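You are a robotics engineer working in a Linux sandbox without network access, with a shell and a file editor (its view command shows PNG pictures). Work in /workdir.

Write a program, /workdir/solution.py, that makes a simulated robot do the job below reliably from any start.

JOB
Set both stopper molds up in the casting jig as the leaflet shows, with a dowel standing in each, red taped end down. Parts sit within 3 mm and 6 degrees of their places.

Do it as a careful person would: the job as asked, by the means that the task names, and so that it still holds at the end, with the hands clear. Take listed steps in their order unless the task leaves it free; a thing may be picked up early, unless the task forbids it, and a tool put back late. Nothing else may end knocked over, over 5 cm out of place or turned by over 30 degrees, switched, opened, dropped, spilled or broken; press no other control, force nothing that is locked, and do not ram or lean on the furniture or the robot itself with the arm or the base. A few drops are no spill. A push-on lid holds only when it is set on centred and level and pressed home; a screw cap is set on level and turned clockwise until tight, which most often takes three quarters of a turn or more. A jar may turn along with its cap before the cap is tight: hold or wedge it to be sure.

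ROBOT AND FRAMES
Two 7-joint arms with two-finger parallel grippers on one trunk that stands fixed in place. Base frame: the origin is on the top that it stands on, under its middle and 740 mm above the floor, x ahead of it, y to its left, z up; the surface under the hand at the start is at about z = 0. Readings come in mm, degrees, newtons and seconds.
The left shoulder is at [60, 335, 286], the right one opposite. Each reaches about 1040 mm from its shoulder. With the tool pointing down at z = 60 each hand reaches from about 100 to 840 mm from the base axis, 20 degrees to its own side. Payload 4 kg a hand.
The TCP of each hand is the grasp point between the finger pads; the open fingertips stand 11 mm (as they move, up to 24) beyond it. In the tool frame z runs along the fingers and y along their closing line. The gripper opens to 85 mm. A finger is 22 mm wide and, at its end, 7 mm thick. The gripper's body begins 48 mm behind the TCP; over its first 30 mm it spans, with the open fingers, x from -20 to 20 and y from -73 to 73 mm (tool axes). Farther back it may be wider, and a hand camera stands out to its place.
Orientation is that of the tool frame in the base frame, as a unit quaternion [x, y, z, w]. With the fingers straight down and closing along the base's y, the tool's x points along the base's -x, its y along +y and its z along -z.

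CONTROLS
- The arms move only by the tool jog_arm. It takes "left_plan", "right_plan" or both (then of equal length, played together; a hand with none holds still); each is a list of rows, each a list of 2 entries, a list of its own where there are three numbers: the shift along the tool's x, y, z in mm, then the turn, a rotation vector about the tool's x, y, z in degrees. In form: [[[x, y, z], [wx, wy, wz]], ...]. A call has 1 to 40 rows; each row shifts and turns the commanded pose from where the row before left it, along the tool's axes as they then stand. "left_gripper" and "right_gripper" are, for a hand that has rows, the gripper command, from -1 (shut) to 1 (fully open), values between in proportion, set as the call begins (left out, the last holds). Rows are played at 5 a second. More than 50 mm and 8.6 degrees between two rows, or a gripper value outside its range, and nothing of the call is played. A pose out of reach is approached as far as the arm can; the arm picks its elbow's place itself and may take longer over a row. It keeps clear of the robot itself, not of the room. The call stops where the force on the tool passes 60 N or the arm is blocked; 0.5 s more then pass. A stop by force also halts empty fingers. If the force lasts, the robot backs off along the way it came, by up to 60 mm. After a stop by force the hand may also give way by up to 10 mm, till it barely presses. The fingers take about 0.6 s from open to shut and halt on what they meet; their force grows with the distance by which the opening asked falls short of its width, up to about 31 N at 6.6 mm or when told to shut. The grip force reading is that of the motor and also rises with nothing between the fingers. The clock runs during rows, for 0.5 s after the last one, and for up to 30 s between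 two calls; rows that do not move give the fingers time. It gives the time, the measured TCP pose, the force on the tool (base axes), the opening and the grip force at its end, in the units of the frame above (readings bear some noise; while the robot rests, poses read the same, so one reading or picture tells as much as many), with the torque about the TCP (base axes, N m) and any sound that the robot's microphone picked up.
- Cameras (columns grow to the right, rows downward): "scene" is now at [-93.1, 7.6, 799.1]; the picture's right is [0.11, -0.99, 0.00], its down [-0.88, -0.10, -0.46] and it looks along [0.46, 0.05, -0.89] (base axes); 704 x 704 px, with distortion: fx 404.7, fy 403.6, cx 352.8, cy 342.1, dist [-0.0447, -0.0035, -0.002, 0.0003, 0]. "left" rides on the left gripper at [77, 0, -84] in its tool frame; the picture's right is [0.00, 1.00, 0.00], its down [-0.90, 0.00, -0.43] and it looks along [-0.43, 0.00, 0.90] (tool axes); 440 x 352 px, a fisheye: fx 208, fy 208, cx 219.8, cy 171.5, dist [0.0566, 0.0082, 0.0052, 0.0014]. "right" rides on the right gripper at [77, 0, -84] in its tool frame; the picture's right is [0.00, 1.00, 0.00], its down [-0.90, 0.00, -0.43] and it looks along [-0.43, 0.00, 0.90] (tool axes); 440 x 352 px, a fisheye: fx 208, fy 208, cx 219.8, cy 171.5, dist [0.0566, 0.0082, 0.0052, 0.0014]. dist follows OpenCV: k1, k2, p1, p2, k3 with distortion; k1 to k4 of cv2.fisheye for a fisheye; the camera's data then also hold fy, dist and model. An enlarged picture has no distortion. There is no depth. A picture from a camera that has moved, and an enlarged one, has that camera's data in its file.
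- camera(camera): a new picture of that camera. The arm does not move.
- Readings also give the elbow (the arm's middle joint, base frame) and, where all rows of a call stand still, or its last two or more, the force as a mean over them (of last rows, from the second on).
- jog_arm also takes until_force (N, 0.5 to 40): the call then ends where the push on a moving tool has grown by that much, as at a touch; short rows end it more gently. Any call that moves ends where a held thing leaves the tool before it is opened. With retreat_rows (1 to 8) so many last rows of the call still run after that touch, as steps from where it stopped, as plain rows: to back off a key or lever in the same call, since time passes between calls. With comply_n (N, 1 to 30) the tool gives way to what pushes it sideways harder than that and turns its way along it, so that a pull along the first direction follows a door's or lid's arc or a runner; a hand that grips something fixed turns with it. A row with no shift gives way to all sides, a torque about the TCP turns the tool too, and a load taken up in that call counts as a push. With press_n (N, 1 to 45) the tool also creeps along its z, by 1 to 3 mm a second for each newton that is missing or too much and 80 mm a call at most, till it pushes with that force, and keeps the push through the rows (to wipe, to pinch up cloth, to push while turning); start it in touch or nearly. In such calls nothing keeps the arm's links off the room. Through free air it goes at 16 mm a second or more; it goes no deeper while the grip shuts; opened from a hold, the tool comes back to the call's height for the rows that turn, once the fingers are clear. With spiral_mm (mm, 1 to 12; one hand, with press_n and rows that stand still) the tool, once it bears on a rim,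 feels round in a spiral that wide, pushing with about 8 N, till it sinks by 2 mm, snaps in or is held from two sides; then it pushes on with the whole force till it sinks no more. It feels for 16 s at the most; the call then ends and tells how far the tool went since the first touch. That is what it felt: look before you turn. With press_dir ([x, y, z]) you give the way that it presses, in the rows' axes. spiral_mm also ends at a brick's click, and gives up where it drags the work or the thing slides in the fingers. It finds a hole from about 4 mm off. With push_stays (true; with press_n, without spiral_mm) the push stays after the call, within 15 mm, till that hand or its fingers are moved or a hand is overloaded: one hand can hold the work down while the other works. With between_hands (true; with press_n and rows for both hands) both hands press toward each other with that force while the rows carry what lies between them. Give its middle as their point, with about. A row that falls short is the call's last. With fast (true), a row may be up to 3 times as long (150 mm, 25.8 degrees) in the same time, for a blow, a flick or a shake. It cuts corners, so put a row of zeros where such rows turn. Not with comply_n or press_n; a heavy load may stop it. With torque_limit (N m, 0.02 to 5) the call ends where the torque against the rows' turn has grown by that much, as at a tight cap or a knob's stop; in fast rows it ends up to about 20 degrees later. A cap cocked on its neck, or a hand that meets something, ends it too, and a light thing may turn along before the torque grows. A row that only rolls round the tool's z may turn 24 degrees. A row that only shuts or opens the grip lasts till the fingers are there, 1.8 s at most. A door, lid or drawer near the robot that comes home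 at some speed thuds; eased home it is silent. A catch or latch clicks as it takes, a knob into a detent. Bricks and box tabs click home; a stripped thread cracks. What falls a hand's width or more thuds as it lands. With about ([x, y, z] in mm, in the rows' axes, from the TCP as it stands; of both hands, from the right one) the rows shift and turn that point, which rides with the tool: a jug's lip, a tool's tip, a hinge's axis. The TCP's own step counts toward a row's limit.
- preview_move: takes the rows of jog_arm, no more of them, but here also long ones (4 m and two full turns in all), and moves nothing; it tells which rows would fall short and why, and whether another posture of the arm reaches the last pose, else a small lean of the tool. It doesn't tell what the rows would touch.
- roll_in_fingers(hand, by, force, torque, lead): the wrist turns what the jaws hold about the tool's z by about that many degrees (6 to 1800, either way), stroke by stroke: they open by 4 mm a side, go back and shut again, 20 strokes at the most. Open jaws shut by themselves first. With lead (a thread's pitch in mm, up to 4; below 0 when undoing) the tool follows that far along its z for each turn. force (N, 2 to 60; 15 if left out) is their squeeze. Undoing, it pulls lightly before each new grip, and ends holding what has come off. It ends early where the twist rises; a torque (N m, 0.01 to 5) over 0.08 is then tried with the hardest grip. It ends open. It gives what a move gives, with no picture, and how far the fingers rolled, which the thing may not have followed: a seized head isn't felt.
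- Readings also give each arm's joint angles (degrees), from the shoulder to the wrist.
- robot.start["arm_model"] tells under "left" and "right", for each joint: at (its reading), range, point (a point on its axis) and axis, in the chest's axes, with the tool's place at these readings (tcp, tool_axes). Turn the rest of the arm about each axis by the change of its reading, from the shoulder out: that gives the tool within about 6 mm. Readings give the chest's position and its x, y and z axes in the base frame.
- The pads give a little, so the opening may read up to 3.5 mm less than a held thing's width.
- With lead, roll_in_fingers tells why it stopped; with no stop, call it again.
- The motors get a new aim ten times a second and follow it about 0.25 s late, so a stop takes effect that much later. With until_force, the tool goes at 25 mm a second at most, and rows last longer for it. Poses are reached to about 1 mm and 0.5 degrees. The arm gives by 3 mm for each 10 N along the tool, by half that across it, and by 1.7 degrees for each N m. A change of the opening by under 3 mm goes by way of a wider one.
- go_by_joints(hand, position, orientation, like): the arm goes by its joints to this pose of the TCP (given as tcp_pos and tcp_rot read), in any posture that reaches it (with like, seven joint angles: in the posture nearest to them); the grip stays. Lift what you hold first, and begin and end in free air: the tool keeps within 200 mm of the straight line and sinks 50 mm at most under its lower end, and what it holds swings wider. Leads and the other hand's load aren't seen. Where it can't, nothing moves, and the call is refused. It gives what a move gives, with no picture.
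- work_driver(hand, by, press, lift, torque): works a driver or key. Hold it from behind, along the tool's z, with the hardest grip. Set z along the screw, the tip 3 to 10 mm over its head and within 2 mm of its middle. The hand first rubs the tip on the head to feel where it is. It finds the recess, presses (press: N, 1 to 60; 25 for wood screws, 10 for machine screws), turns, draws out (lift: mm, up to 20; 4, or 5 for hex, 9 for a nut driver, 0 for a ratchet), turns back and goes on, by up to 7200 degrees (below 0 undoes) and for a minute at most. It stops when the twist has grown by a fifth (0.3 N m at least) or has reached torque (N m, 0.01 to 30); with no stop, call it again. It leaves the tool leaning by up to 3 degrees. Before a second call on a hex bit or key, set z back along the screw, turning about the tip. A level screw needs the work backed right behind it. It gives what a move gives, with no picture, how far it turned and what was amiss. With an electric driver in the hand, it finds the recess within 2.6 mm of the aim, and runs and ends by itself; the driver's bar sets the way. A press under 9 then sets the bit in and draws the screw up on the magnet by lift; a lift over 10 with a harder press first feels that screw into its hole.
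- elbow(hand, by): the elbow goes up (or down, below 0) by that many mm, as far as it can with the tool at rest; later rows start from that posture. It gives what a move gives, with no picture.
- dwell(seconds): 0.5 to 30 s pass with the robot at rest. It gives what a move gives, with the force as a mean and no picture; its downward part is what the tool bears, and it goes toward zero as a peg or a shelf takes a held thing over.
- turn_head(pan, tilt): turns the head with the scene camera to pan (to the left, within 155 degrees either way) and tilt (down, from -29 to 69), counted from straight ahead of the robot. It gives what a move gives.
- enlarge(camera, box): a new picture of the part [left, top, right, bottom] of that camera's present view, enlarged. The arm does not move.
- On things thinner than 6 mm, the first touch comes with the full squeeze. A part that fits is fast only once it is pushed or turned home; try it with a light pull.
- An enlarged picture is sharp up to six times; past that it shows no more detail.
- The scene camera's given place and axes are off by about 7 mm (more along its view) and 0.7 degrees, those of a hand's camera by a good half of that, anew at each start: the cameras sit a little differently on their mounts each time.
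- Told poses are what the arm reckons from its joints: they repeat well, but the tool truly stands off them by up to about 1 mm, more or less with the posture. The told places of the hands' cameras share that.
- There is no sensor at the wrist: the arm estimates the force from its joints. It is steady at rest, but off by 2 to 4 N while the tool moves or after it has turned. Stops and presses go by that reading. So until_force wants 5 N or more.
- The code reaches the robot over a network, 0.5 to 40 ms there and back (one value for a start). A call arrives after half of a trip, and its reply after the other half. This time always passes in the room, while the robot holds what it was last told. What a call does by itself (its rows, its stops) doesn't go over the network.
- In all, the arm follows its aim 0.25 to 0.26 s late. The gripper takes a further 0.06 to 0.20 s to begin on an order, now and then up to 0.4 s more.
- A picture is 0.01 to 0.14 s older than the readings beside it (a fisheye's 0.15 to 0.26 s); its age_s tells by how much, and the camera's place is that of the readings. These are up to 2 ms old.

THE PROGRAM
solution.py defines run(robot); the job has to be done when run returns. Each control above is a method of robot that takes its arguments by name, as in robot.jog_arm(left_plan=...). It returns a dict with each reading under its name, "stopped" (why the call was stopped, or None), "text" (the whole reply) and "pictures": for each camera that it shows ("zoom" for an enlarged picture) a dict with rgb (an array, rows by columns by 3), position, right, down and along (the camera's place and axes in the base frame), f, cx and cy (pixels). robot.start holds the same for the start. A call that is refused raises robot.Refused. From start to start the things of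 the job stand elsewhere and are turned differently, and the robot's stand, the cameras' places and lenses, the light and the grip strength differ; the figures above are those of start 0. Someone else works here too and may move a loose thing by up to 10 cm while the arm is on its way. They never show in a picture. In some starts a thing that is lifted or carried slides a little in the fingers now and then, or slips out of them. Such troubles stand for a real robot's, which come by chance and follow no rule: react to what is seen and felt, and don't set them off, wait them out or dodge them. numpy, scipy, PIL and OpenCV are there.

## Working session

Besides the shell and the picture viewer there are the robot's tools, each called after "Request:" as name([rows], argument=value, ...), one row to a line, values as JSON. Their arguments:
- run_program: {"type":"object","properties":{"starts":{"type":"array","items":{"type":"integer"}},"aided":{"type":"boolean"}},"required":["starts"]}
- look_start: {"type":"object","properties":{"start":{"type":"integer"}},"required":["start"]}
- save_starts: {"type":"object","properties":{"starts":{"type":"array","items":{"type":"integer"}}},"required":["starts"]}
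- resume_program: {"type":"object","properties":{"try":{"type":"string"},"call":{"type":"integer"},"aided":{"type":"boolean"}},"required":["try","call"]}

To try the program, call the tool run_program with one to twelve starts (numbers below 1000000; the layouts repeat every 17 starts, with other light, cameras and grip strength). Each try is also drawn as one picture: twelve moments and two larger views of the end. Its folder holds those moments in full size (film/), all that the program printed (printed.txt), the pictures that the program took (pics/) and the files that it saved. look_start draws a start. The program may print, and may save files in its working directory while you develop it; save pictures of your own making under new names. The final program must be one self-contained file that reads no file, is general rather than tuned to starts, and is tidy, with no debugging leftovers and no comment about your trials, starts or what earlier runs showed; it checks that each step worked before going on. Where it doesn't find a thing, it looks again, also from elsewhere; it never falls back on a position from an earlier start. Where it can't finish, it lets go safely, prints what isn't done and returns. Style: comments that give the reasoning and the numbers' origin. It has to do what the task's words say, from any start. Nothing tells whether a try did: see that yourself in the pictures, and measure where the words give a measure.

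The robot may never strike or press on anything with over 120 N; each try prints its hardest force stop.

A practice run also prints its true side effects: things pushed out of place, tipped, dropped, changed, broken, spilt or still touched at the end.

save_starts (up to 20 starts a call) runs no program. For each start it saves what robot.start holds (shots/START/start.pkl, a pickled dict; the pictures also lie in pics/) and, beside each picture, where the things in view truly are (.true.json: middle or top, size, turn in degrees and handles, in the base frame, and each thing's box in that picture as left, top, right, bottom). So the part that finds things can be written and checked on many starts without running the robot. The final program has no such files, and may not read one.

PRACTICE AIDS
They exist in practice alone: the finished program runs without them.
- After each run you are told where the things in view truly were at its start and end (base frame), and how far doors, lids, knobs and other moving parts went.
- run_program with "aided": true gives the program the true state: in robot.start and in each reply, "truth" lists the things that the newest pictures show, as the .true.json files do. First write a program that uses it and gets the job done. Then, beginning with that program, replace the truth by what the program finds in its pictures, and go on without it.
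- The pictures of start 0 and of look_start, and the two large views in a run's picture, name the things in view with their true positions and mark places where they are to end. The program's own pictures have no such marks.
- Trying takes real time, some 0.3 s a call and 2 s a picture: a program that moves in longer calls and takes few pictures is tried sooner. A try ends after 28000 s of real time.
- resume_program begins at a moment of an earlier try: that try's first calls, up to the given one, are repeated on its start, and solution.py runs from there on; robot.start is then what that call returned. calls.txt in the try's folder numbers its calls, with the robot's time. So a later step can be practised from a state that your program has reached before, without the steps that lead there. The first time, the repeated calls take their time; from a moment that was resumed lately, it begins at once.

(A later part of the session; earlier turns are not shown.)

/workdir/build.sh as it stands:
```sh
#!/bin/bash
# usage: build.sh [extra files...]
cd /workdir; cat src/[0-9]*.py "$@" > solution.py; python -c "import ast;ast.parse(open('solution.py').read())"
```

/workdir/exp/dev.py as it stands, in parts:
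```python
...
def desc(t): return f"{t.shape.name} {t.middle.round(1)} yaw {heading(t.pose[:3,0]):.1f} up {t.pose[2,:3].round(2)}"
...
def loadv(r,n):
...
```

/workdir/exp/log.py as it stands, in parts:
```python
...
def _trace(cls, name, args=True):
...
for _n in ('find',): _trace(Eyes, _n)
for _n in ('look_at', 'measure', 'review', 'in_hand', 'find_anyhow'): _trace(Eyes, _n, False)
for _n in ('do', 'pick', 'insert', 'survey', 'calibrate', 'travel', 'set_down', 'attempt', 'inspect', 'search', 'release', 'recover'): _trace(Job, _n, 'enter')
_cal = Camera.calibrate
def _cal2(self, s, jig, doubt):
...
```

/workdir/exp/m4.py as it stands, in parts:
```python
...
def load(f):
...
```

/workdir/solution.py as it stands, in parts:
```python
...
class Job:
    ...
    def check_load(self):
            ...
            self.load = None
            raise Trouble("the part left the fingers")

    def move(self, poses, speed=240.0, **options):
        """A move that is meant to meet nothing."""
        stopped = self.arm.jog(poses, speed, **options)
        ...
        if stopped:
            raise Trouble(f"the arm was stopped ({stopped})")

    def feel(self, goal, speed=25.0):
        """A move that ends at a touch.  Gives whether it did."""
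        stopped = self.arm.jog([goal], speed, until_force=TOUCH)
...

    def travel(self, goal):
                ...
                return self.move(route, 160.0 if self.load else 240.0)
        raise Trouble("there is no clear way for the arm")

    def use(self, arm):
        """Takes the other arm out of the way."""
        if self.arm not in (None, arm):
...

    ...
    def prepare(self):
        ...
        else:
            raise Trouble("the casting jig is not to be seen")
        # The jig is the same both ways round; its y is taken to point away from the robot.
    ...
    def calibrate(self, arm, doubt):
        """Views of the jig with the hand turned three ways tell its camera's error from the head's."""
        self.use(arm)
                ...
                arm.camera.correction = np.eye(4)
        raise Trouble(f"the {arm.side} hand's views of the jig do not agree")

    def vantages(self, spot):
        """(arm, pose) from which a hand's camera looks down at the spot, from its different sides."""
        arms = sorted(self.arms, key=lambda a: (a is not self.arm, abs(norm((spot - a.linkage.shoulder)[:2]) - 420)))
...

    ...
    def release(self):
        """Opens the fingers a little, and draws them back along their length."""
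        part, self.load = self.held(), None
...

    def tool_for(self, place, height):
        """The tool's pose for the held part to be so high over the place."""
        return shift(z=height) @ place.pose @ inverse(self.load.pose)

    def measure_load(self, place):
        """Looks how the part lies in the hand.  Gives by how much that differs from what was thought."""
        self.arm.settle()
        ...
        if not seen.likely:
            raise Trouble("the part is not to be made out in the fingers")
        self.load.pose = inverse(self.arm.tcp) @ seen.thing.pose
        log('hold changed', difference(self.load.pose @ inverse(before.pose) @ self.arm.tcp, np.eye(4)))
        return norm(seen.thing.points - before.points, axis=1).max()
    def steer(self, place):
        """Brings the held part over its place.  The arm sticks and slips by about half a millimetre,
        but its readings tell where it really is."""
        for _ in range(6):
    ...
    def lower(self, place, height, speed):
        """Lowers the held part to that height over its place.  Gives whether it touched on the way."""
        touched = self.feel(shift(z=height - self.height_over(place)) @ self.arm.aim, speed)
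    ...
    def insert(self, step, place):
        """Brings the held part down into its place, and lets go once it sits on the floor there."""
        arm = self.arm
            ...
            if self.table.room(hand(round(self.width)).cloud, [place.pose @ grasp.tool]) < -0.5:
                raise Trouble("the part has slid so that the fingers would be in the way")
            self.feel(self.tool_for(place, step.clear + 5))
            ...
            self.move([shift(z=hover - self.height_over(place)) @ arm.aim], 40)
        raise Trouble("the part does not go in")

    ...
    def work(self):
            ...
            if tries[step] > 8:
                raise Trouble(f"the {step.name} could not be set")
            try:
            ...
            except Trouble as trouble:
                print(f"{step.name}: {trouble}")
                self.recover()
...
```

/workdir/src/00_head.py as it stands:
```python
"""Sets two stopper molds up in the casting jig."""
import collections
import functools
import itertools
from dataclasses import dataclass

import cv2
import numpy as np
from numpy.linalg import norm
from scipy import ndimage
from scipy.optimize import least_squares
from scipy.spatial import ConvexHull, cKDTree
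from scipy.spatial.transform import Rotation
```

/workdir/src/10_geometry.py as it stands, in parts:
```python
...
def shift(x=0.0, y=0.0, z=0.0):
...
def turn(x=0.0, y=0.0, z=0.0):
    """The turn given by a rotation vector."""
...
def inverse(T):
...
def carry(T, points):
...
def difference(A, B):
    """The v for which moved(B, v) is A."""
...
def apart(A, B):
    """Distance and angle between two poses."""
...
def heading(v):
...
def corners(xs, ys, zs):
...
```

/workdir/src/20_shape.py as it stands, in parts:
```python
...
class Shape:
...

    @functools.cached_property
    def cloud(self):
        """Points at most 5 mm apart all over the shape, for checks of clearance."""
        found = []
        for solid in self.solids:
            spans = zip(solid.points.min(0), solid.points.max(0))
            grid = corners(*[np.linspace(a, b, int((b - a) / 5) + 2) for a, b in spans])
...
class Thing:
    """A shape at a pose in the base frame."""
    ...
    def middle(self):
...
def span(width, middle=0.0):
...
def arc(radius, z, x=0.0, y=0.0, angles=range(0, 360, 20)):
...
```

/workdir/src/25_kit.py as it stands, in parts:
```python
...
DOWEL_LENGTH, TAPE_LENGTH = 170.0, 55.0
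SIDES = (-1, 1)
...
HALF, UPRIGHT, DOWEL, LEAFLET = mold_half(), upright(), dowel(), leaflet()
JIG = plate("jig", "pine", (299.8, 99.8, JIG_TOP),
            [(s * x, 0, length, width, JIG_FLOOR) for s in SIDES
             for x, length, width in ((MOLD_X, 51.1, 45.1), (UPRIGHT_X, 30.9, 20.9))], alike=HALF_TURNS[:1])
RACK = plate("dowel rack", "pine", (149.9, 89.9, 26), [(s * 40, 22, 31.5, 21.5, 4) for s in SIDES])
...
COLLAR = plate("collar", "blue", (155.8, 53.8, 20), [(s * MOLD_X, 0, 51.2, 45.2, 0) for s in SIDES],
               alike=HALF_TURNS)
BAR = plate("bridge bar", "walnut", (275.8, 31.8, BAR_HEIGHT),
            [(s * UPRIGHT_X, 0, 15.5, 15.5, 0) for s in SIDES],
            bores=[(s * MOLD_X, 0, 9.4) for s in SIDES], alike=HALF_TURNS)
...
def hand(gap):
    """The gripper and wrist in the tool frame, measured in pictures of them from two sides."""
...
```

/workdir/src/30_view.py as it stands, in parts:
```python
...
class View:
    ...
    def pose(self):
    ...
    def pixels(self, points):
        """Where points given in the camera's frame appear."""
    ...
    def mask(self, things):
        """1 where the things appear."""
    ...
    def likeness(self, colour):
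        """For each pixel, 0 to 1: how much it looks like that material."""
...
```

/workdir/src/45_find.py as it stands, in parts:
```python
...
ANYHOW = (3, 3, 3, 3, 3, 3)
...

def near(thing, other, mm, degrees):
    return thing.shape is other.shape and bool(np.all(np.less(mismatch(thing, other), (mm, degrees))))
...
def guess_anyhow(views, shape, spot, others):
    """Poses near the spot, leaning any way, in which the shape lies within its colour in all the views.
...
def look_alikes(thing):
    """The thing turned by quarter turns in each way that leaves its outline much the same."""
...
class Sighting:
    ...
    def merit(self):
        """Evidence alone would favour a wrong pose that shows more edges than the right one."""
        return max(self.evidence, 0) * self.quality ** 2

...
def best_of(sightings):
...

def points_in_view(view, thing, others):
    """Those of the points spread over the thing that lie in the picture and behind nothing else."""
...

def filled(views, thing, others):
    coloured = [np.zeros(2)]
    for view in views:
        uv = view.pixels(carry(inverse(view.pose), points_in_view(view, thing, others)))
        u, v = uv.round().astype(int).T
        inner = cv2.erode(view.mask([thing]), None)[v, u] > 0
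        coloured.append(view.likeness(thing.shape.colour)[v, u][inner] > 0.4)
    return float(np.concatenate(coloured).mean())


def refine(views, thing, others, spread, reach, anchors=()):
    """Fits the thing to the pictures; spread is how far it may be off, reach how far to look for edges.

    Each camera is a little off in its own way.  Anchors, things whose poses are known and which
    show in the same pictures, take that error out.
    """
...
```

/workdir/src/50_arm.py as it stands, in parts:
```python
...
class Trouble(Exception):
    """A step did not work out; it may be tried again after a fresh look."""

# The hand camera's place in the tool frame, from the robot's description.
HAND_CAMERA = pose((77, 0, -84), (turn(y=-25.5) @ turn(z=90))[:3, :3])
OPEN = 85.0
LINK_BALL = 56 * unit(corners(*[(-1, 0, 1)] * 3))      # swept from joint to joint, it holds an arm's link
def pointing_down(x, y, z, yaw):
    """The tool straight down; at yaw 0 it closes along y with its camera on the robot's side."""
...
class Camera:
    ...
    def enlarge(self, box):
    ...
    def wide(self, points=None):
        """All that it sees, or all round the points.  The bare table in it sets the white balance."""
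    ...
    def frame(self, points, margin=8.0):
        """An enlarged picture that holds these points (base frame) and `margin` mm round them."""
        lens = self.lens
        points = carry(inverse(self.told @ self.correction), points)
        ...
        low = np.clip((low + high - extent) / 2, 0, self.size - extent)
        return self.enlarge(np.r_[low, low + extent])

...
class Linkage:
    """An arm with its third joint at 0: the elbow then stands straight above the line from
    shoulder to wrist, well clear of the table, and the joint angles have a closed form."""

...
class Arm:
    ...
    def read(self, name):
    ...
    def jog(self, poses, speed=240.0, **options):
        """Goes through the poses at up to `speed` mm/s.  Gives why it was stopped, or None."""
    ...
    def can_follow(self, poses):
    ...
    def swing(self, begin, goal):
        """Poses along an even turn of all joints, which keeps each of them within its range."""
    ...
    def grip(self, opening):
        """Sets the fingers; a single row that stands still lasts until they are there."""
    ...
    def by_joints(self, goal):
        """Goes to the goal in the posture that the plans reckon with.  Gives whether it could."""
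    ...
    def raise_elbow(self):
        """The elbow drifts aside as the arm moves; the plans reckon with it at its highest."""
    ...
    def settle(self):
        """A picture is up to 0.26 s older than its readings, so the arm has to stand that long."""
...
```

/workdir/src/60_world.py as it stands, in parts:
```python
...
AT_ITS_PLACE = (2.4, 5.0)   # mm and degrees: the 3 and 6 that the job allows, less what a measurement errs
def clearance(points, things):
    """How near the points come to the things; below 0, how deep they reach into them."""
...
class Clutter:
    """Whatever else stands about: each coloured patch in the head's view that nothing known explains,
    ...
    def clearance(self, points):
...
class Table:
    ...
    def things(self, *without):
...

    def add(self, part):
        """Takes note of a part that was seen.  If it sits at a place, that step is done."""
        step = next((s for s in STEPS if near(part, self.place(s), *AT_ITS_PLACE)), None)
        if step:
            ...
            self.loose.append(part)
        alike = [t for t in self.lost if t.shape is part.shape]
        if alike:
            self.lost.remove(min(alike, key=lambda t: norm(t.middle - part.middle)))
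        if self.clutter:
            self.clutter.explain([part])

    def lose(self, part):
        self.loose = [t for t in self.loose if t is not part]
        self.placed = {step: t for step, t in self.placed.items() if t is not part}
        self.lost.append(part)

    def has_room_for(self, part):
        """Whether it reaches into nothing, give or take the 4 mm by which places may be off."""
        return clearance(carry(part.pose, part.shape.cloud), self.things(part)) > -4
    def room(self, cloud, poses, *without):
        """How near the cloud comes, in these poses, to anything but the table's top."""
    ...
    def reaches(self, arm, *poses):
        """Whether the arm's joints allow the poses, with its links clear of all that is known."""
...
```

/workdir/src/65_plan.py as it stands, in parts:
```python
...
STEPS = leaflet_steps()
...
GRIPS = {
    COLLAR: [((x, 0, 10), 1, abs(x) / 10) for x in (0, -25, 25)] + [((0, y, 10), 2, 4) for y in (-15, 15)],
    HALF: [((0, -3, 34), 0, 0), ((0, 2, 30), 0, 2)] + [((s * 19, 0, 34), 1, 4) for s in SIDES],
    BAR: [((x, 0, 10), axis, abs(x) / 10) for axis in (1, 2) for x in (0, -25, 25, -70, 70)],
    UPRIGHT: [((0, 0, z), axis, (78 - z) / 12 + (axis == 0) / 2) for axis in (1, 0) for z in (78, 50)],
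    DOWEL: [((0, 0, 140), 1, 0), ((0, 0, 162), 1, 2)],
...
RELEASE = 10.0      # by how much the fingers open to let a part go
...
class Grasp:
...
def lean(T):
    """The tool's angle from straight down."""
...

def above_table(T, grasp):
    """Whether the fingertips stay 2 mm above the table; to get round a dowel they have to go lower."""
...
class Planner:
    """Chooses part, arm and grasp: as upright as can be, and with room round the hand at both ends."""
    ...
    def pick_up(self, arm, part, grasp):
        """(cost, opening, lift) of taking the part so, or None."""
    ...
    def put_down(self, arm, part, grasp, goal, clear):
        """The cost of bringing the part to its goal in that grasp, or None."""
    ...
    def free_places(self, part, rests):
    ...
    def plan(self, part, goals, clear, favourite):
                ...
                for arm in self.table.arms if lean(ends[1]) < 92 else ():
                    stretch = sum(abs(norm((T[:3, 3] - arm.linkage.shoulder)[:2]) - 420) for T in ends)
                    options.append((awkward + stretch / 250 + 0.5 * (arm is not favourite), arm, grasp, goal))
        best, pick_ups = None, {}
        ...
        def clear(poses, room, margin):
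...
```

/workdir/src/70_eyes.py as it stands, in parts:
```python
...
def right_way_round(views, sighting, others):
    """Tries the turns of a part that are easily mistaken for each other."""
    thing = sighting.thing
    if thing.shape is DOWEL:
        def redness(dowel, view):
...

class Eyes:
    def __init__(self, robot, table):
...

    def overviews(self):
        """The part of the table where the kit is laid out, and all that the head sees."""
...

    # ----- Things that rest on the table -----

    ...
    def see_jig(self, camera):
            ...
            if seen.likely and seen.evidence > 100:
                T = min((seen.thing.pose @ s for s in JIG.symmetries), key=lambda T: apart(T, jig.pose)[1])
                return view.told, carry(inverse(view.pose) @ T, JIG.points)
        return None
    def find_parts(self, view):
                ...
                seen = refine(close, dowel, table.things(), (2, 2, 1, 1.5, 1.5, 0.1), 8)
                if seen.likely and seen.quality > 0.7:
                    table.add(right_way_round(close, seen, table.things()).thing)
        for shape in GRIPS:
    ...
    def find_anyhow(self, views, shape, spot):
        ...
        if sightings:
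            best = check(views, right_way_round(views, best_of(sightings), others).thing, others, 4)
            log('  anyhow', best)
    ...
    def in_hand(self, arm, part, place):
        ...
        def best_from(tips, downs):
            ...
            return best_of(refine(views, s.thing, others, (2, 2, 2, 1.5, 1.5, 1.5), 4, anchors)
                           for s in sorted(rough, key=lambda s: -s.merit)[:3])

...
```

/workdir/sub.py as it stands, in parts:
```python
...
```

```bash
cd /workdir; cat > /tmp/e.py <<'E'
from sub import *
sub('00_head.py','import collections\n','import collections\nimport contextlib\n')
f='45_find.py'
cut(f,'def filled(views','def refine(','''def filled(views, thing, others):
    """How much of what should show of the thing has its colour.  A dowel also has to have its tape."""
    coloured, taped = [np.zeros(2)], [np.ones(2)]
    for view in views:
        points = points_in_view(view, thing, others)
        u, v = view.pixels(carry(inverse(view.pose), points)).round().astype(int).T
        inner = cv2.erode(view.mask([thing]), None)[v, u] > 0
        coloured.append(view.likeness(thing.shape.colour)[v, u][inner] > 0.4)
        if thing.shape is DOWEL:
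            tape = np.abs(carry(inverse(thing.pose), points)[:, 2] - TAPE_LENGTH / 2) < TAPE_LENGTH / 2 - 4
            taped.append(view.likeness("red")[v, u][inner & tape] > 0.4)
    return float(min(np.concatenate(coloured).mean(), np.concatenate(taped).mean() + 0.2))


''')
sub(f,'return max(self.evidence, 0) * self.quality ** 2','return max(self.evidence, 0) * self.quality ** 2 * self.filled')
sub(f,'''def near(thing''','''def aligned(thing, like):
    """Of the poses that are all the same for the thing's shape, the one most like the other thing's."""
    return min((thing.pose @ s for s in thing.shape.symmetries), key=lambda T: apart(T, like.pose)[1])


def near(thing''')
f='70_eyes.py'
cut(f,'''    thing = sighting.thing
    if thing.shape is DOWEL:''','class Eyes','''    rival = best_of([sighting] + [check(views, t, others, 6) for t in look_alikes(sighting.thing)])
    return rival if rival.merit > 1.1 * sighting.merit and rival.thing.points[:, 2].min() > -3 else sighting


''')
sub(f,'''                T = min((seen.thing.pose @ s for s in JIG.symmetries), key=lambda T: apart(T, jig.pose)[1])
                return view.told, carry(inverse(view.pose) @ T, JIG.points)''','''                return view.told, carry(inverse(view.pose) @ aligned(seen.thing, jig), JIG.points)''')
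sub(f,'''                if seen.likely and seen.quality > 0.7:
                    table.add(right_way_round(close, seen, table.things()).thing)''','''                seen = right_way_round(close, seen, table.things())
                log('  rack', seen)
                if seen.likely and seen.quality > 0.7:
                    table.add(seen.thing)''')
cut(f,'    def overviews','    # ----- Things that rest','''    @functools.cached_property
    def kit_box(self):
        """Where in the head's picture the kit is laid out.  It is kept, so that pictures can be compared."""
        return self.head.box(corners((50, 620), span(1080), [0]), 8)

''')
f='50_arm.py'
sub(f,'''        """An enlarged picture that holds these points (base frame) and `margin` mm round them."""
''','''        return self.enlarge(self.box(points, margin))

    def box(self, points, margin):
        """The part of its picture that holds these points (base frame) and `margin` mm round them."""
''')
sub(f,'return self.enlarge(np.r_[low, low + extent])','return np.r_[low, low + extent]')
sub(f,'''

# The hand camera's place''','''

class Impasse(Exception):
    """The job cannot go on."""


# The hand camera's place''')
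cut('60_world.py','''        step = next((s for s in STEPS if near''','''        if self.clutter:
            self.clutter.explain''','''        alike = [t for t in self.lost if t.shape is part.shape]
        if alike:
            old = min(alike, key=lambda t: norm(t.middle - part.middle))
            self.lost.remove(old)
            if near(part, old, 8, 8):
                # It has not moved after all, and a plan made for it still holds.
                old.pose, part = aligned(part, old), old
        step = next((s for s in STEPS if near(part, self.place(s), *AT_ITS_PLACE)), None)
        if step:
            self.placed[step] = part
        else:
            self.loose.append(part)
''')
sub('60_world.py','''    def add(self, part):''','''    def to_do(self):
        return [step for step in STEPS if step not in self.placed]

    def add(self, part):''')
sub('/workdir/exp/log.py',"'release', 'recover')","'put_aside', 'park')")
sub('/workdir/exp/log.py',"('look_at', 'measure', 'review', 'in_hand', 'find_anyhow')","('look_at', 'in_hand')")
sub('/workdir/exp/log.py',"_cal = Camera.calibrate","_trace(Job, 'choose', False)\n_cal = Camera.calibrate")
sub('/workdir/exp/log.py',"('do', 'pick', 'insert',","(")
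E
python /tmp/e.py
cat > src/80_job.py <<'E'
# ---------------------------------------------------------------------------
# The job.
# ---------------------------------------------------------------------------

TOUCH = 6.0     # N: the least push that the arm's estimate tells from its own noise
SEATED = 2.5    # mm over its place: the rim of a pocket would hold a part 14 mm over it


class Job:
    def __init__(self, robot):
        self.robot, self.arms = robot, []
        self.arms += [Arm(robot, side, self.arms) for side in ("left", "right")]
        self.table = Table(self.arms)
        self.eyes = Eyes(robot, self.table)
        self.planner = Planner(self.table)
        self.arm = None             # the one arm that is out over the table
        self.load = None            # what it holds, in its tool frame
        self.width = 0.0            # and how wide that is between the pads
        self.first_views = None     # the head's pictures from before anything was touched
        self.inspected = []         # (shape, spot) where a hand has looked since the last survey

    # ----- Moving about -----

    def held(self):
        return Thing(self.load.shape, self.arm.tcp @ self.load.pose)

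    def hold(self):
        return Grasp(inverse(self.load.pose), self.width, 0)

    def check_load(self):
        # The opening may read up to 3.5 mm less than the width of what is held.
        if self.load and self.arm.gap < self.width - 4.5:
            self.table.lose(self.held())
            self.load = None
            raise Trouble("the part left the fingers")

    def move(self, poses, speed):
        """A move that is meant to meet nothing."""
        stopped = self.arm.jog(poses, speed)
        self.check_load()
        if stopped:
            raise Trouble(f"the arm was stopped ({stopped})")

    def feel(self, goal, speed=25.0):
        """A move that ends at a touch.  Gives whether it did."""
        stopped = self.arm.jog([goal], speed, until_force=TOUCH)
        self.check_load()
        return bool(stopped)

    def travel(self, goal):
        arm, speed = self.arm, 160.0 if self.load else 240.0
        arm.raise_elbow()
        routes = []
        for route in itertools.islice(self.planner.routes(arm, goal, self.load), 4):
            if arm.can_follow(route):
                return self.move(route, speed)
            routes.append(route)
        if not routes:
            raise Trouble("there is no clear way for the arm")
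        # On a long way the elbow may drift until a joint is at its end, so go it piece by piece.
        for waypoint in routes[0]:
            arm.raise_elbow()
            if not arm.can_follow([waypoint]):
                raise Trouble("the arm cannot follow its way")
            self.move([waypoint], speed)

    def park(self, arm):
        """Straight up above all that stands on the table, and from there to the rest in a known posture."""
        arm.jog([shift(z=max(arm.rest[2, 3] - arm.aim[2, 3], 0)) @ arm.aim], 150)
        if not arm.by_joints(arm.rest) and arm.jog(arm.swing(arm.aim, arm.rest)):
            raise Trouble(f"the {arm.side} arm does not get to its rest")

    def use(self, arm):
        """Takes the other arm out of the way."""
        if self.arm not in (None, arm):
            try:
                self.travel(self.arm.rest)
            except Trouble:
                self.park(self.arm)
        self.arm = arm

    def look_from(self, arm, vantage):
        """Brings an open hand there, ready for a picture.  Gives whether it could."""
        self.use(arm)
        arm.opening = OPEN
        try:
            self.travel(vantage)
        except Trouble:
            return False
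        arm.settle()
        return True

    # ----- Getting to know the table -----

    def prepare(self):
        table, eyes = self.table, self.eyes
        for arm in self.arms:
            self.park(arm)
        for pan in (0, 20, -20):
            self.robot.turn_head(pan=pan, tilt=62)
            self.arms[0].settle()
            view = eyes.head.wide()
            leaflets = eyes.find(view, LEAFLET, 3)
            table.jig = next(iter(eyes.find(view, JIG, 1)), None)
            if table.jig:
                break
        else:
            raise Impasse("the casting jig is not to be seen")
        # The jig is the same both ways round; its y is taken to point away from the robot.
        away = table.jig.pose[:3, 1] * np.sign(table.jig.pose[:3, 1] @ table.jig.middle)
        table.jig.pose = shift(*table.jig.middle[:2]) @ turn(z=heading(away) - 90)
        table.fixed += [table.jig] + leaflets
        # The first hand corrects where the head saw the jig; the second only has to agree.
        for arm, doubt in zip(self.arms, (15, 1)):
            self.calibrate(arm, doubt)
        self.use(None)
        eyes.head.calibrate(list(filter(None, [eyes.see_jig(eyes.head)])), table.jig, doubt=0)
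        # Only now does the head's camera tell true places.
        table.fixed = table.things(*leaflets)
        table.fixed += eyes.find(view, LEAFLET, 3)
        for table.rack in eyes.find(eyes.head.enlarge(eyes.kit_box), RACK, 1):
            table.fixed.append(table.rack)
        self.survey()
        self.search(list(GRIPS))

    def calibrate(self, arm, doubt):
        """Views of the jig with the hand turned three ways tell its camera's error from the head's."""
        jig, sightings = self.table.jig, []
        for along, yaw in ((-50, 170), (0, 90), (50, 10), (0, 50), (0, 130)):
            # At this height the fingers pass over everything but the leaflets.
            over_jig = carry(jig.pose, [along * arm.outward, -15, 215])
            if self.look_from(arm, pointing_down(*over_jig, yaw * arm.outward)):
                sightings += filter(None, [self.eyes.see_jig(arm.camera)])
            for three in itertools.combinations(sightings, 3):
                found, misfit = arm.camera.calibrate(three, jig, doubt)
                if misfit < 1.2:
                    jig.pose = found
                    return
                arm.camera.correction = np.eye(4)
        raise Impasse(f"the {arm.side} hand's views of the jig do not agree")

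    def survey(self):
        """Takes stock with the head's camera; a hand looks closer where that leaves a part missing."""
        table, eyes = self.table, self.eyes
        self.use(None)
        views = [eyes.head.enlarge(eyes.kit_box), eyes.head.wide()]
        eyes.review_placed(views[0])
        eyes.review(views[0], table.loose)
        eyes.find_parts(views[1])
        table.clutter = Clutter(views[1], table.things())
        pairs = list(zip(views, self.first_views or [None, None]))
        self.first_views, self.inspected = self.first_views or views, []
        for shape in (shape for shape in GRIPS if table.missing(shape) > 0):
            last_seen = [t.middle * [1, 1, 0] for t in table.lost if t.shape is shape]
            spots = [spot for view, earlier in pairs for spot in eyes.traces(view, shape, earlier)]
            spots.sort(key=lambda spot: norm(np.array(last_seen or [table.jig.middle]) - spot, axis=1).min())
            for spot in spots[:5] + last_seen:
                self.inspect(shape, spot)
        table.lost.clear()

    def search(self, shapes):
        """Goes over the table with the hands' cameras, first where the trunk hides it from the head."""
        for spot in corners((90, 480, 290), (140, -140, -430, 430), [0]):
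            missing = [shape for shape in shapes if self.table.missing(shape) > 0]
            if missing and any(self.look_from(*vantage) for vantage in itertools.islice(self.vantages(spot), 3)):
                view = self.arm.camera.wide(arc(220, 0, *spot[:2]))
                self.eyes.find_parts(view)
                for shape in missing:
                    for trace in self.eyes.traces(view, shape)[:2]:
                        self.inspect(shape, trace)

    def vantages(self, spot):
        """(arm, pose) from which a hand's camera looks down at the spot, from its different sides."""
        arms = sorted(self.arms, key=lambda arm: stretch(arm, spot) + 200 * (arm is not self.arm))
        for arm, out, yaw in itertools.product(arms, (10, 90), (135, 45, 180, 90, 0, -135, -90, -45)):
            T = pointing_down(*spot[:2], 235, yaw * arm.outward) @ shift(x=out)
            sight = np.linspace((T @ HAND_CAMERA)[:3, 3], spot + [0, 0, 60], 60)[:45]
            if (self.table.reaches(arm, T) and self.table.room(hand(OPEN).cloud, [T]) > 15
                    and clearance(sight, self.table.fixed) > 0):
                yield arm, T

    def inspect(self, shape, spot):
        """Looks for a missing part round the spot: with the head, and from two sides with a hand."""
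        if self.table.missing(shape) <= 0 or any(s is shape and norm(p - spot) < 50 for s, p in self.inspected):
            return
        self.inspected.append((shape, spot))
        self.use(None)
        region = np.r_[arc(60 + shape.size.max() / 2, 0, *spot[:2]), arc(60, 130, *spot[:2])]
        views = [self.eyes.head.frame(region)]
        for arm, T in self.vantages(spot):
            new_side = all(norm((T @ HAND_CAMERA - view.pose)[:3, 3]) > 110 for view in views)
            if len(views) < 3 and new_side and self.look_from(arm, T):
                views.append(arm.camera.frame(region))
        if len(views) > 1:
            self.eyes.find_anyhow(views, shape, spot)

    # ----- Handling one part -----

    def pick(self, plan):
        """Takes the part up.  Someone may move things meanwhile, so it looks three times on the way."""
        arm, part, table = plan.arm, plan.part, self.table

        def grasp_pose(back=0.0):
            return part.pose @ plan.grasp.tool @ shift(z=-back)

        def still_there(mm, degrees):
            arm.settle()
            seen = self.eyes.look_at(arm, part)
            there = seen.likely and near(seen.thing, part, mm, degrees)
            if there:
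                part.pose = aligned(seen.thing, part)
            return there

        def reach_in():
            # Round a dowel that lies, the fingertips may brush the table at the very end.
            self.feel(grasp_pose())
            return apart(grasp_pose(), arm.tcp)[0] < 4

        def close_on_it():
            if apart(grasp_pose(), arm.tcp)[0] > 1.5:
                self.feel(grasp_pose(), 10)
            arm.grip(0)
            return plan.grasp.width - 4.5 < arm.gap < plan.grasp.width + 2

        self.use(arm)
        arm.opening = plan.opening
        looks = [grasp_pose(back) for back in (Planner.HIGH, 105) if table.reaches(arm, grasp_pose(back))]
        before = grasp_pose(Planner.LOOK)
        self.travel(next((T for T in looks if table.room(hand(plan.opening).cloud, [T], part) > 5), before))
        arm.settle()
        view = arm.camera.wide(arc(200, 0, *part.middle[:2]))
        self.eyes.review(view, [t for t in table.loose if norm(t.middle - part.middle) < 220])
        way = part in table.loose and self.planner.pick_up(arm, part, plan.grasp)
        if not way:
            raise Trouble("things are not where they were")
        _, arm.opening, lift = way
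        self.move([before], 100)
        if not (still_there(8, 8) and reach_in() and still_there(4, 5) and close_on_it()):
            table.lose(part)
            arm.grip(way[1])
            self.move([before], 60)
            raise Trouble("the part is not where the hand expected it")
        table.loose.remove(part)
        self.load, self.width = Thing(part.shape, inverse(arm.tcp) @ part.pose), plan.grasp.width
        self.move([shift(*lift) @ arm.aim], 40)

    def release(self):
        """Opens the fingers a little, and draws them back along their length."""
        self.table.lose(self.held())
        self.load = None
        self.arm.grip(self.width + RELEASE)
        self.move([self.arm.aim @ shift(z=-Planner.LOOK)], 50)

    def tool_for(self, place, height):
        """The tool's pose for the held part to be so high over the place."""
        return shift(z=height) @ place.pose @ inverse(self.load.pose)

    def height_over(self, place):
        return self.held().middle[2] - place.middle[2]

    def measure_load(self, place):
        """Looks how the part lies in the hand.  Gives by how much that differs from what was thought."""
        self.arm.settle()
        self.check_load()
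        before = self.held()
        seen = self.eyes.in_hand(self.arm, before, place)
        if not seen.likely:
            raise Trouble("the part is not to be made out in the fingers")
        self.load.pose = inverse(self.arm.tcp) @ seen.thing.pose
        log('hold changed', difference(self.load.pose @ inverse(before.pose) @ self.arm.tcp, np.eye(4)))
        return norm(seen.thing.points - before.points, axis=1).max()

    def steer(self, place):
        """Brings the held part over its place.  The arm sticks and slips by about half a millimetre,
        but its readings tell where it really is."""
        for _ in range(6):
            error = difference(place.pose, self.held().pose)
            if np.abs(error[:2]).max() < 0.3:
                break
            self.feel(shift(*0.7 * error[:2]) @ self.arm.aim, 10)
        log('steered', _, error)

    def lower(self, place, height, speed):
        """Lowers the held part to that height over its place.  Gives whether it touched on the way."""
        touched = self.feel(shift(z=height - self.height_over(place)) @ self.arm.aim, speed)
        log('lowered', height, touched, difference(place.pose, self.held().pose), self.arm.read('joint angles').round())
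        return touched

    def work_in(self, place):
        """Feels round for the opening with a part that has caught on an edge."""
        arm = self.arm
        arm.jog([arm.aim], press_n=10, spiral_mm=2.5, press_dir=(-arm.aim[2, :3]).tolist())
        arm.aim = arm.tcp
        self.check_load()
        log('spiral', difference(place.pose, self.held().pose))
        self.lower(place, -4, 10)

    def insert(self, step, place):
        """Brings the held part down into its place, and lets go once it sits on the floor there."""
        arm, table = self.arm, self.table
        # High enough for a part that has slid down by 20 mm, or tipped by 8 degrees, on the way.
        hover = step.clear + 25 + 0.07 * step.shape.size[0]
        for _ in range(5):
            self.travel(self.tool_for(place, hover))
            slid = self.measure_load(place)
            if table.room(hand(round(self.width)).cloud, [self.tool_for(place, 0)]) < -0.5:
                raise Trouble("the part has slid so that the fingers would be in the way")
            if slid > 8 or self.feel(self.tool_for(place, step.clear + 5)) or self.measure_load(place) > 3:
                continue
            self.steer(place)
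            if step.clear > step.entry and not self.lower(place, step.entry + 3, 15):
                self.steer(place)
            self.lower(place, -4, 10 if step.entry < 50 else 20)
            if self.height_over(place) > SEATED:
                self.measure_load(place)
                error = difference(place.pose, self.held().pose)
                if self.height_over(place) > SEATED and norm(error[:2]) < 3.5 and norm(error[3:5]) < 8:
                    self.work_in(place)
            if self.height_over(place) < SEATED:
                if step.snug:
                    self.feel(shift(*step.snug * table.jig.pose[:2, 1], 0.5) @ arm.aim, 5)
                self.release()
                arm.settle()
                return self.eyes.in_place(arm, place)
            self.move([shift(z=step.clear + 10 - self.height_over(place)) @ arm.aim], 40)
        raise Trouble("the part does not go in")

    def set_down(self, goal):
        """Puts the held part on the table; by touch alone, if it cannot be made out."""
        place = Thing(self.load.shape, goal)
        self.travel(self.tool_for(place, 40))
        try:
            self.measure_load(place)
        except Trouble:
            if not self.load:
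                raise
        self.feel(self.tool_for(place, 10))
        self.lower(place, -15, 10)
        self.release()

    def put_aside(self):
        """Empties the hand: on bare table if it can, else on whatever lies below it."""
        part, planner = self.held(), self.planner
        rests = [rest @ s for rest in part.shape.rests for s in part.shape.symmetries]
        handiest = min(rests, key=lambda rest: lean(rest @ self.hold().tool))
        as_held = shift(*-part.middle[:2], -part.points[:, 2].min()) @ part.pose
        goals = [goal for rest in (handiest, as_held) for goal in planner.free_places(part, [rest])
                 if planner.put_down(self.arm, part, self.hold(), goal, 15) is not None]
        for goal in goals[::3][:4]:
            with contextlib.suppress(Trouble):
                if self.load:
                    self.set_down(goal)
        if self.load:
            self.feel(shift(z=-self.held().points[:, 2].min() - 5) @ self.arm.aim)
            self.release()

    # ----- The steps -----

    def choose(self, step):
        """(plan, direct): one that brings a part straight to its place, or else one that sets it
        down more handily; or None."""
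        table, planner, shape = self.table, self.planner, step.shape
        parts = [t for t in table.loose if t.shape is shape]
        goals = [table.place(step).pose @ s for s in shape.symmetries]
        plans = list(filter(None, (planner.plan(part, goals, step.clear, self.arm) for part in parts)))
        if plans:
            # Beside a rear half the fingers have less room, so the awkward halves go in first.
            fair = [plan for plan in plans if plan.cost < 12 and step.snug]
            return (max(fair, key=lambda p: p.cost) if fair else min(plans, key=lambda p: p.cost)), True
        for part in parts:
            for rests in ways_to_right(part):
                plan = planner.plan(part, planner.free_places(part, rests), 15, self.arm)
                if plan:
                    return plan, False
        return None

    def attempt(self, step):
        choice = self.choose(step)
        if not choice:
            self.survey()
            self.search([step.shape])
            if step in self.table.placed:
                return
            choice = self.choose(step)
        if not choice:
            seen = any(t.shape is step.shape for t in self.table.loose)
            raise Impasse(f"no {step.shape.name} {'can be taken hold of' if seen else 'is to be seen'}")
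        plan, direct = choice
        try:
            self.pick(plan)
            if direct:
                self.insert(step, Thing(step.shape, plan.goal))
            else:
                self.set_down(plan.goal)
        except Trouble:
            self.planner.failures += [(plan.arm, end) for end in plan.ends]
            raise

    def work(self):
        """Goes through the leaflet's steps, always at the first one whose part is not seen at its place."""
        table, tries = self.table, collections.Counter()
        while table.to_do():
            step = table.to_do()[0]
            tries[step] += 1
            if tries[step] > 20:
                raise Impasse(f"the {step.name} could not be set")
            try:
                if self.load:
                    self.put_aside()
                elif not table.lost:
                    self.attempt(step)
                if table.lost or not table.to_do():
                    self.survey()
            except Trouble as trouble:
                print(f"{step.name}: {trouble}")

    def clear_hands(self):
        with contextlib.suppress(Trouble):
            if self.load:
                self.put_aside()
        with contextlib.suppress(Trouble):
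            self.use(None)


def run(robot):
    job = Job(robot)
    try:
        job.prepare()
        job.work()
    except (Trouble, Impasse, robot.Refused) as reason:
        print(f"Stopping: {reason}.")
    finally:
        job.clear_hands()
    left = [step.name for step in job.table.to_do()]
    print(f"Not done: {', '.join(left)}." if left else "All ten parts are seen at their places.")
E
cat > /tmp/e.py <<'E'
from sub import *
f='65_plan.py'
sub(f,'''def above_table(''','''def stretch(arm, point):
    """How far the point is from the arm's most comfortable reach."""
    return abs(norm((point - arm.linkage.shoulder)[:2]) - 420)


def ways_to_right(part):
    """Lists of attitudes in which to set a part down so that it is handier than now, the best list first."""
    shape = part.shape
    yield shape.rests[:1]
    if shape in (COLLAR, BAR):
        # Held by its faces, a plate cannot be laid flat; let go at 40 degrees, it settles flat.
        tipped = [turn(x=s * 40) @ shape.rests[0] for s in SIDES]
        yield [shift(z=-carry(T, shape.points)[:, 2].min()) @ T for T in tipped]
    # What stands on its head has to be laid on its side first.
    uprightness = max((part.pose @ s)[2, 2] for s in shape.symmetries)
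    yield [rest for rest in shape.rests if rest[2, 2] > max(uprightness - 0.5, -0.5)]


def above_table(''')
sub(f,'''                    stretch = sum(abs(norm((T[:3, 3] - arm.linkage.shoulder)[:2]) - 420) for T in ends)
                    options.append((awkward + stretch / 250 + 0.5 * (arm is not favourite), arm, grasp, goal))''','''                    far = sum(stretch(arm, T[:3, 3]) for T in ends) / 250
                    options.append((awkward + far + 0.5 * (arm is not favourite), arm, grasp, goal))''')
E
python /tmp/e.py; ./build.sh exp/log.py
cat > /tmp/t.py <<'E'
exec(open('/workdir/exp/dev.py').read())
def log(*a): print(*[f"{desc(x.thing)} q{x.quality:.2f} f{x.filled:.2f} e{x.evidence:.0f}" if isinstance(x,Sighting) else x for x in a])
def test(r,ns,shape,spot):
    vs=[loadv(r,n) for n in ns]; others=[t for t in vs[-1].things if not(t.shape is shape and norm(t.middle-spot)<80 and shape is not HALF)]; t0=time.time()
    out=[]
    for thing in guess_anyhow(vs,shape,np.array(spot,float),others):
        th=refine(vs,thing,others,np.multiply(ANYHOW,(1,1,1,3,3,3)),8).thing; out.append(check(vs,th,others,5))
    print([round(s.quality,2) for s in out]); log(right_way_round(vs,best_of(out),others),round(time.time()-t0,1))
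test('013_start6',(116,120,124),HALF,(244,492,25))
test('013_start0',(115,119,123),HALF,(138,150,25))
test('013_start4',(245,249,253),COLLAR,(335,-18,25))
test('011_start0',(273,266,278),UPRIGHT,(513,6,25))
E
python /tmp/t.py
```

```text
[np.float64(0.69), np.float64(0.65), np.float64(0.45), np.float64(0.43), np.float64(0.45), np.float64(0.42)]
mold half [243.6 499.   11.4] yaw 2.8 up [-0.  1. -0.] q0.82 f0.93 e276 9.3
[np.float64(0.73), np.float64(0.55), np.float64(0.87), np.float64(0.73), np.float64(0.55), np.float64(0.81), np.float64(0.93), np.float64(0.93), np.float64(0.62), np.float64(0.59)]
mold half [140.9 151.4  11.2] yaw -0.0 up [-0.  1.  0.] q0.93 f0.99 e328 10.0
[np.float64(0.96), np.float64(0.69), np.float64(0.71), np.float64(0.96), np.float64(0.97), np.float64(0.68), np.float64(0.96), np.float64(0.97), np.float64(0.96), np.float64(0.69)]
collar [336.2 -18.9  34.2] yaw -90.0 up [0.01 0.   1.  ] q0.97 f0.81 e300 11.9
[np.float64(0.88), np.float64(0.87), np.float64(0.66), np.float64(0.96), np.float64(0.78), np.float64(0.87), np.float64(0.97), np.float64(0.89), np.float64(0.85)]
upright [512.7   5.1  57.6] yaw -179.8 up [0.63 0.02 0.78] q0.97 f1.00 e255 9.2
```

```bash
cd /workdir; cat > /tmp/e.py <<'E'
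from sub import *
sub('70_eyes.py','''            best = check(views, right_way_round(views, best_of(sightings), others).thing, others, 4)''','''            best = best_of(right_way_round(views, seen, others) for seen in best_three(sightings))
            best = check(views, best.thing, others, 4)''')
sub('70_eyes.py','''sorted(rough, key=lambda s: -s.merit)[:3])''','best_three(rough))')
sub('45_find.py','''def points_in_view''','''def best_three(sightings):
    return sorted(sightings, key=lambda sighting: -sighting.merit)[:3]


def points_in_view''')
E
python /tmp/e.py; ./build.sh exp/log.py
```

```text
(no output)
```

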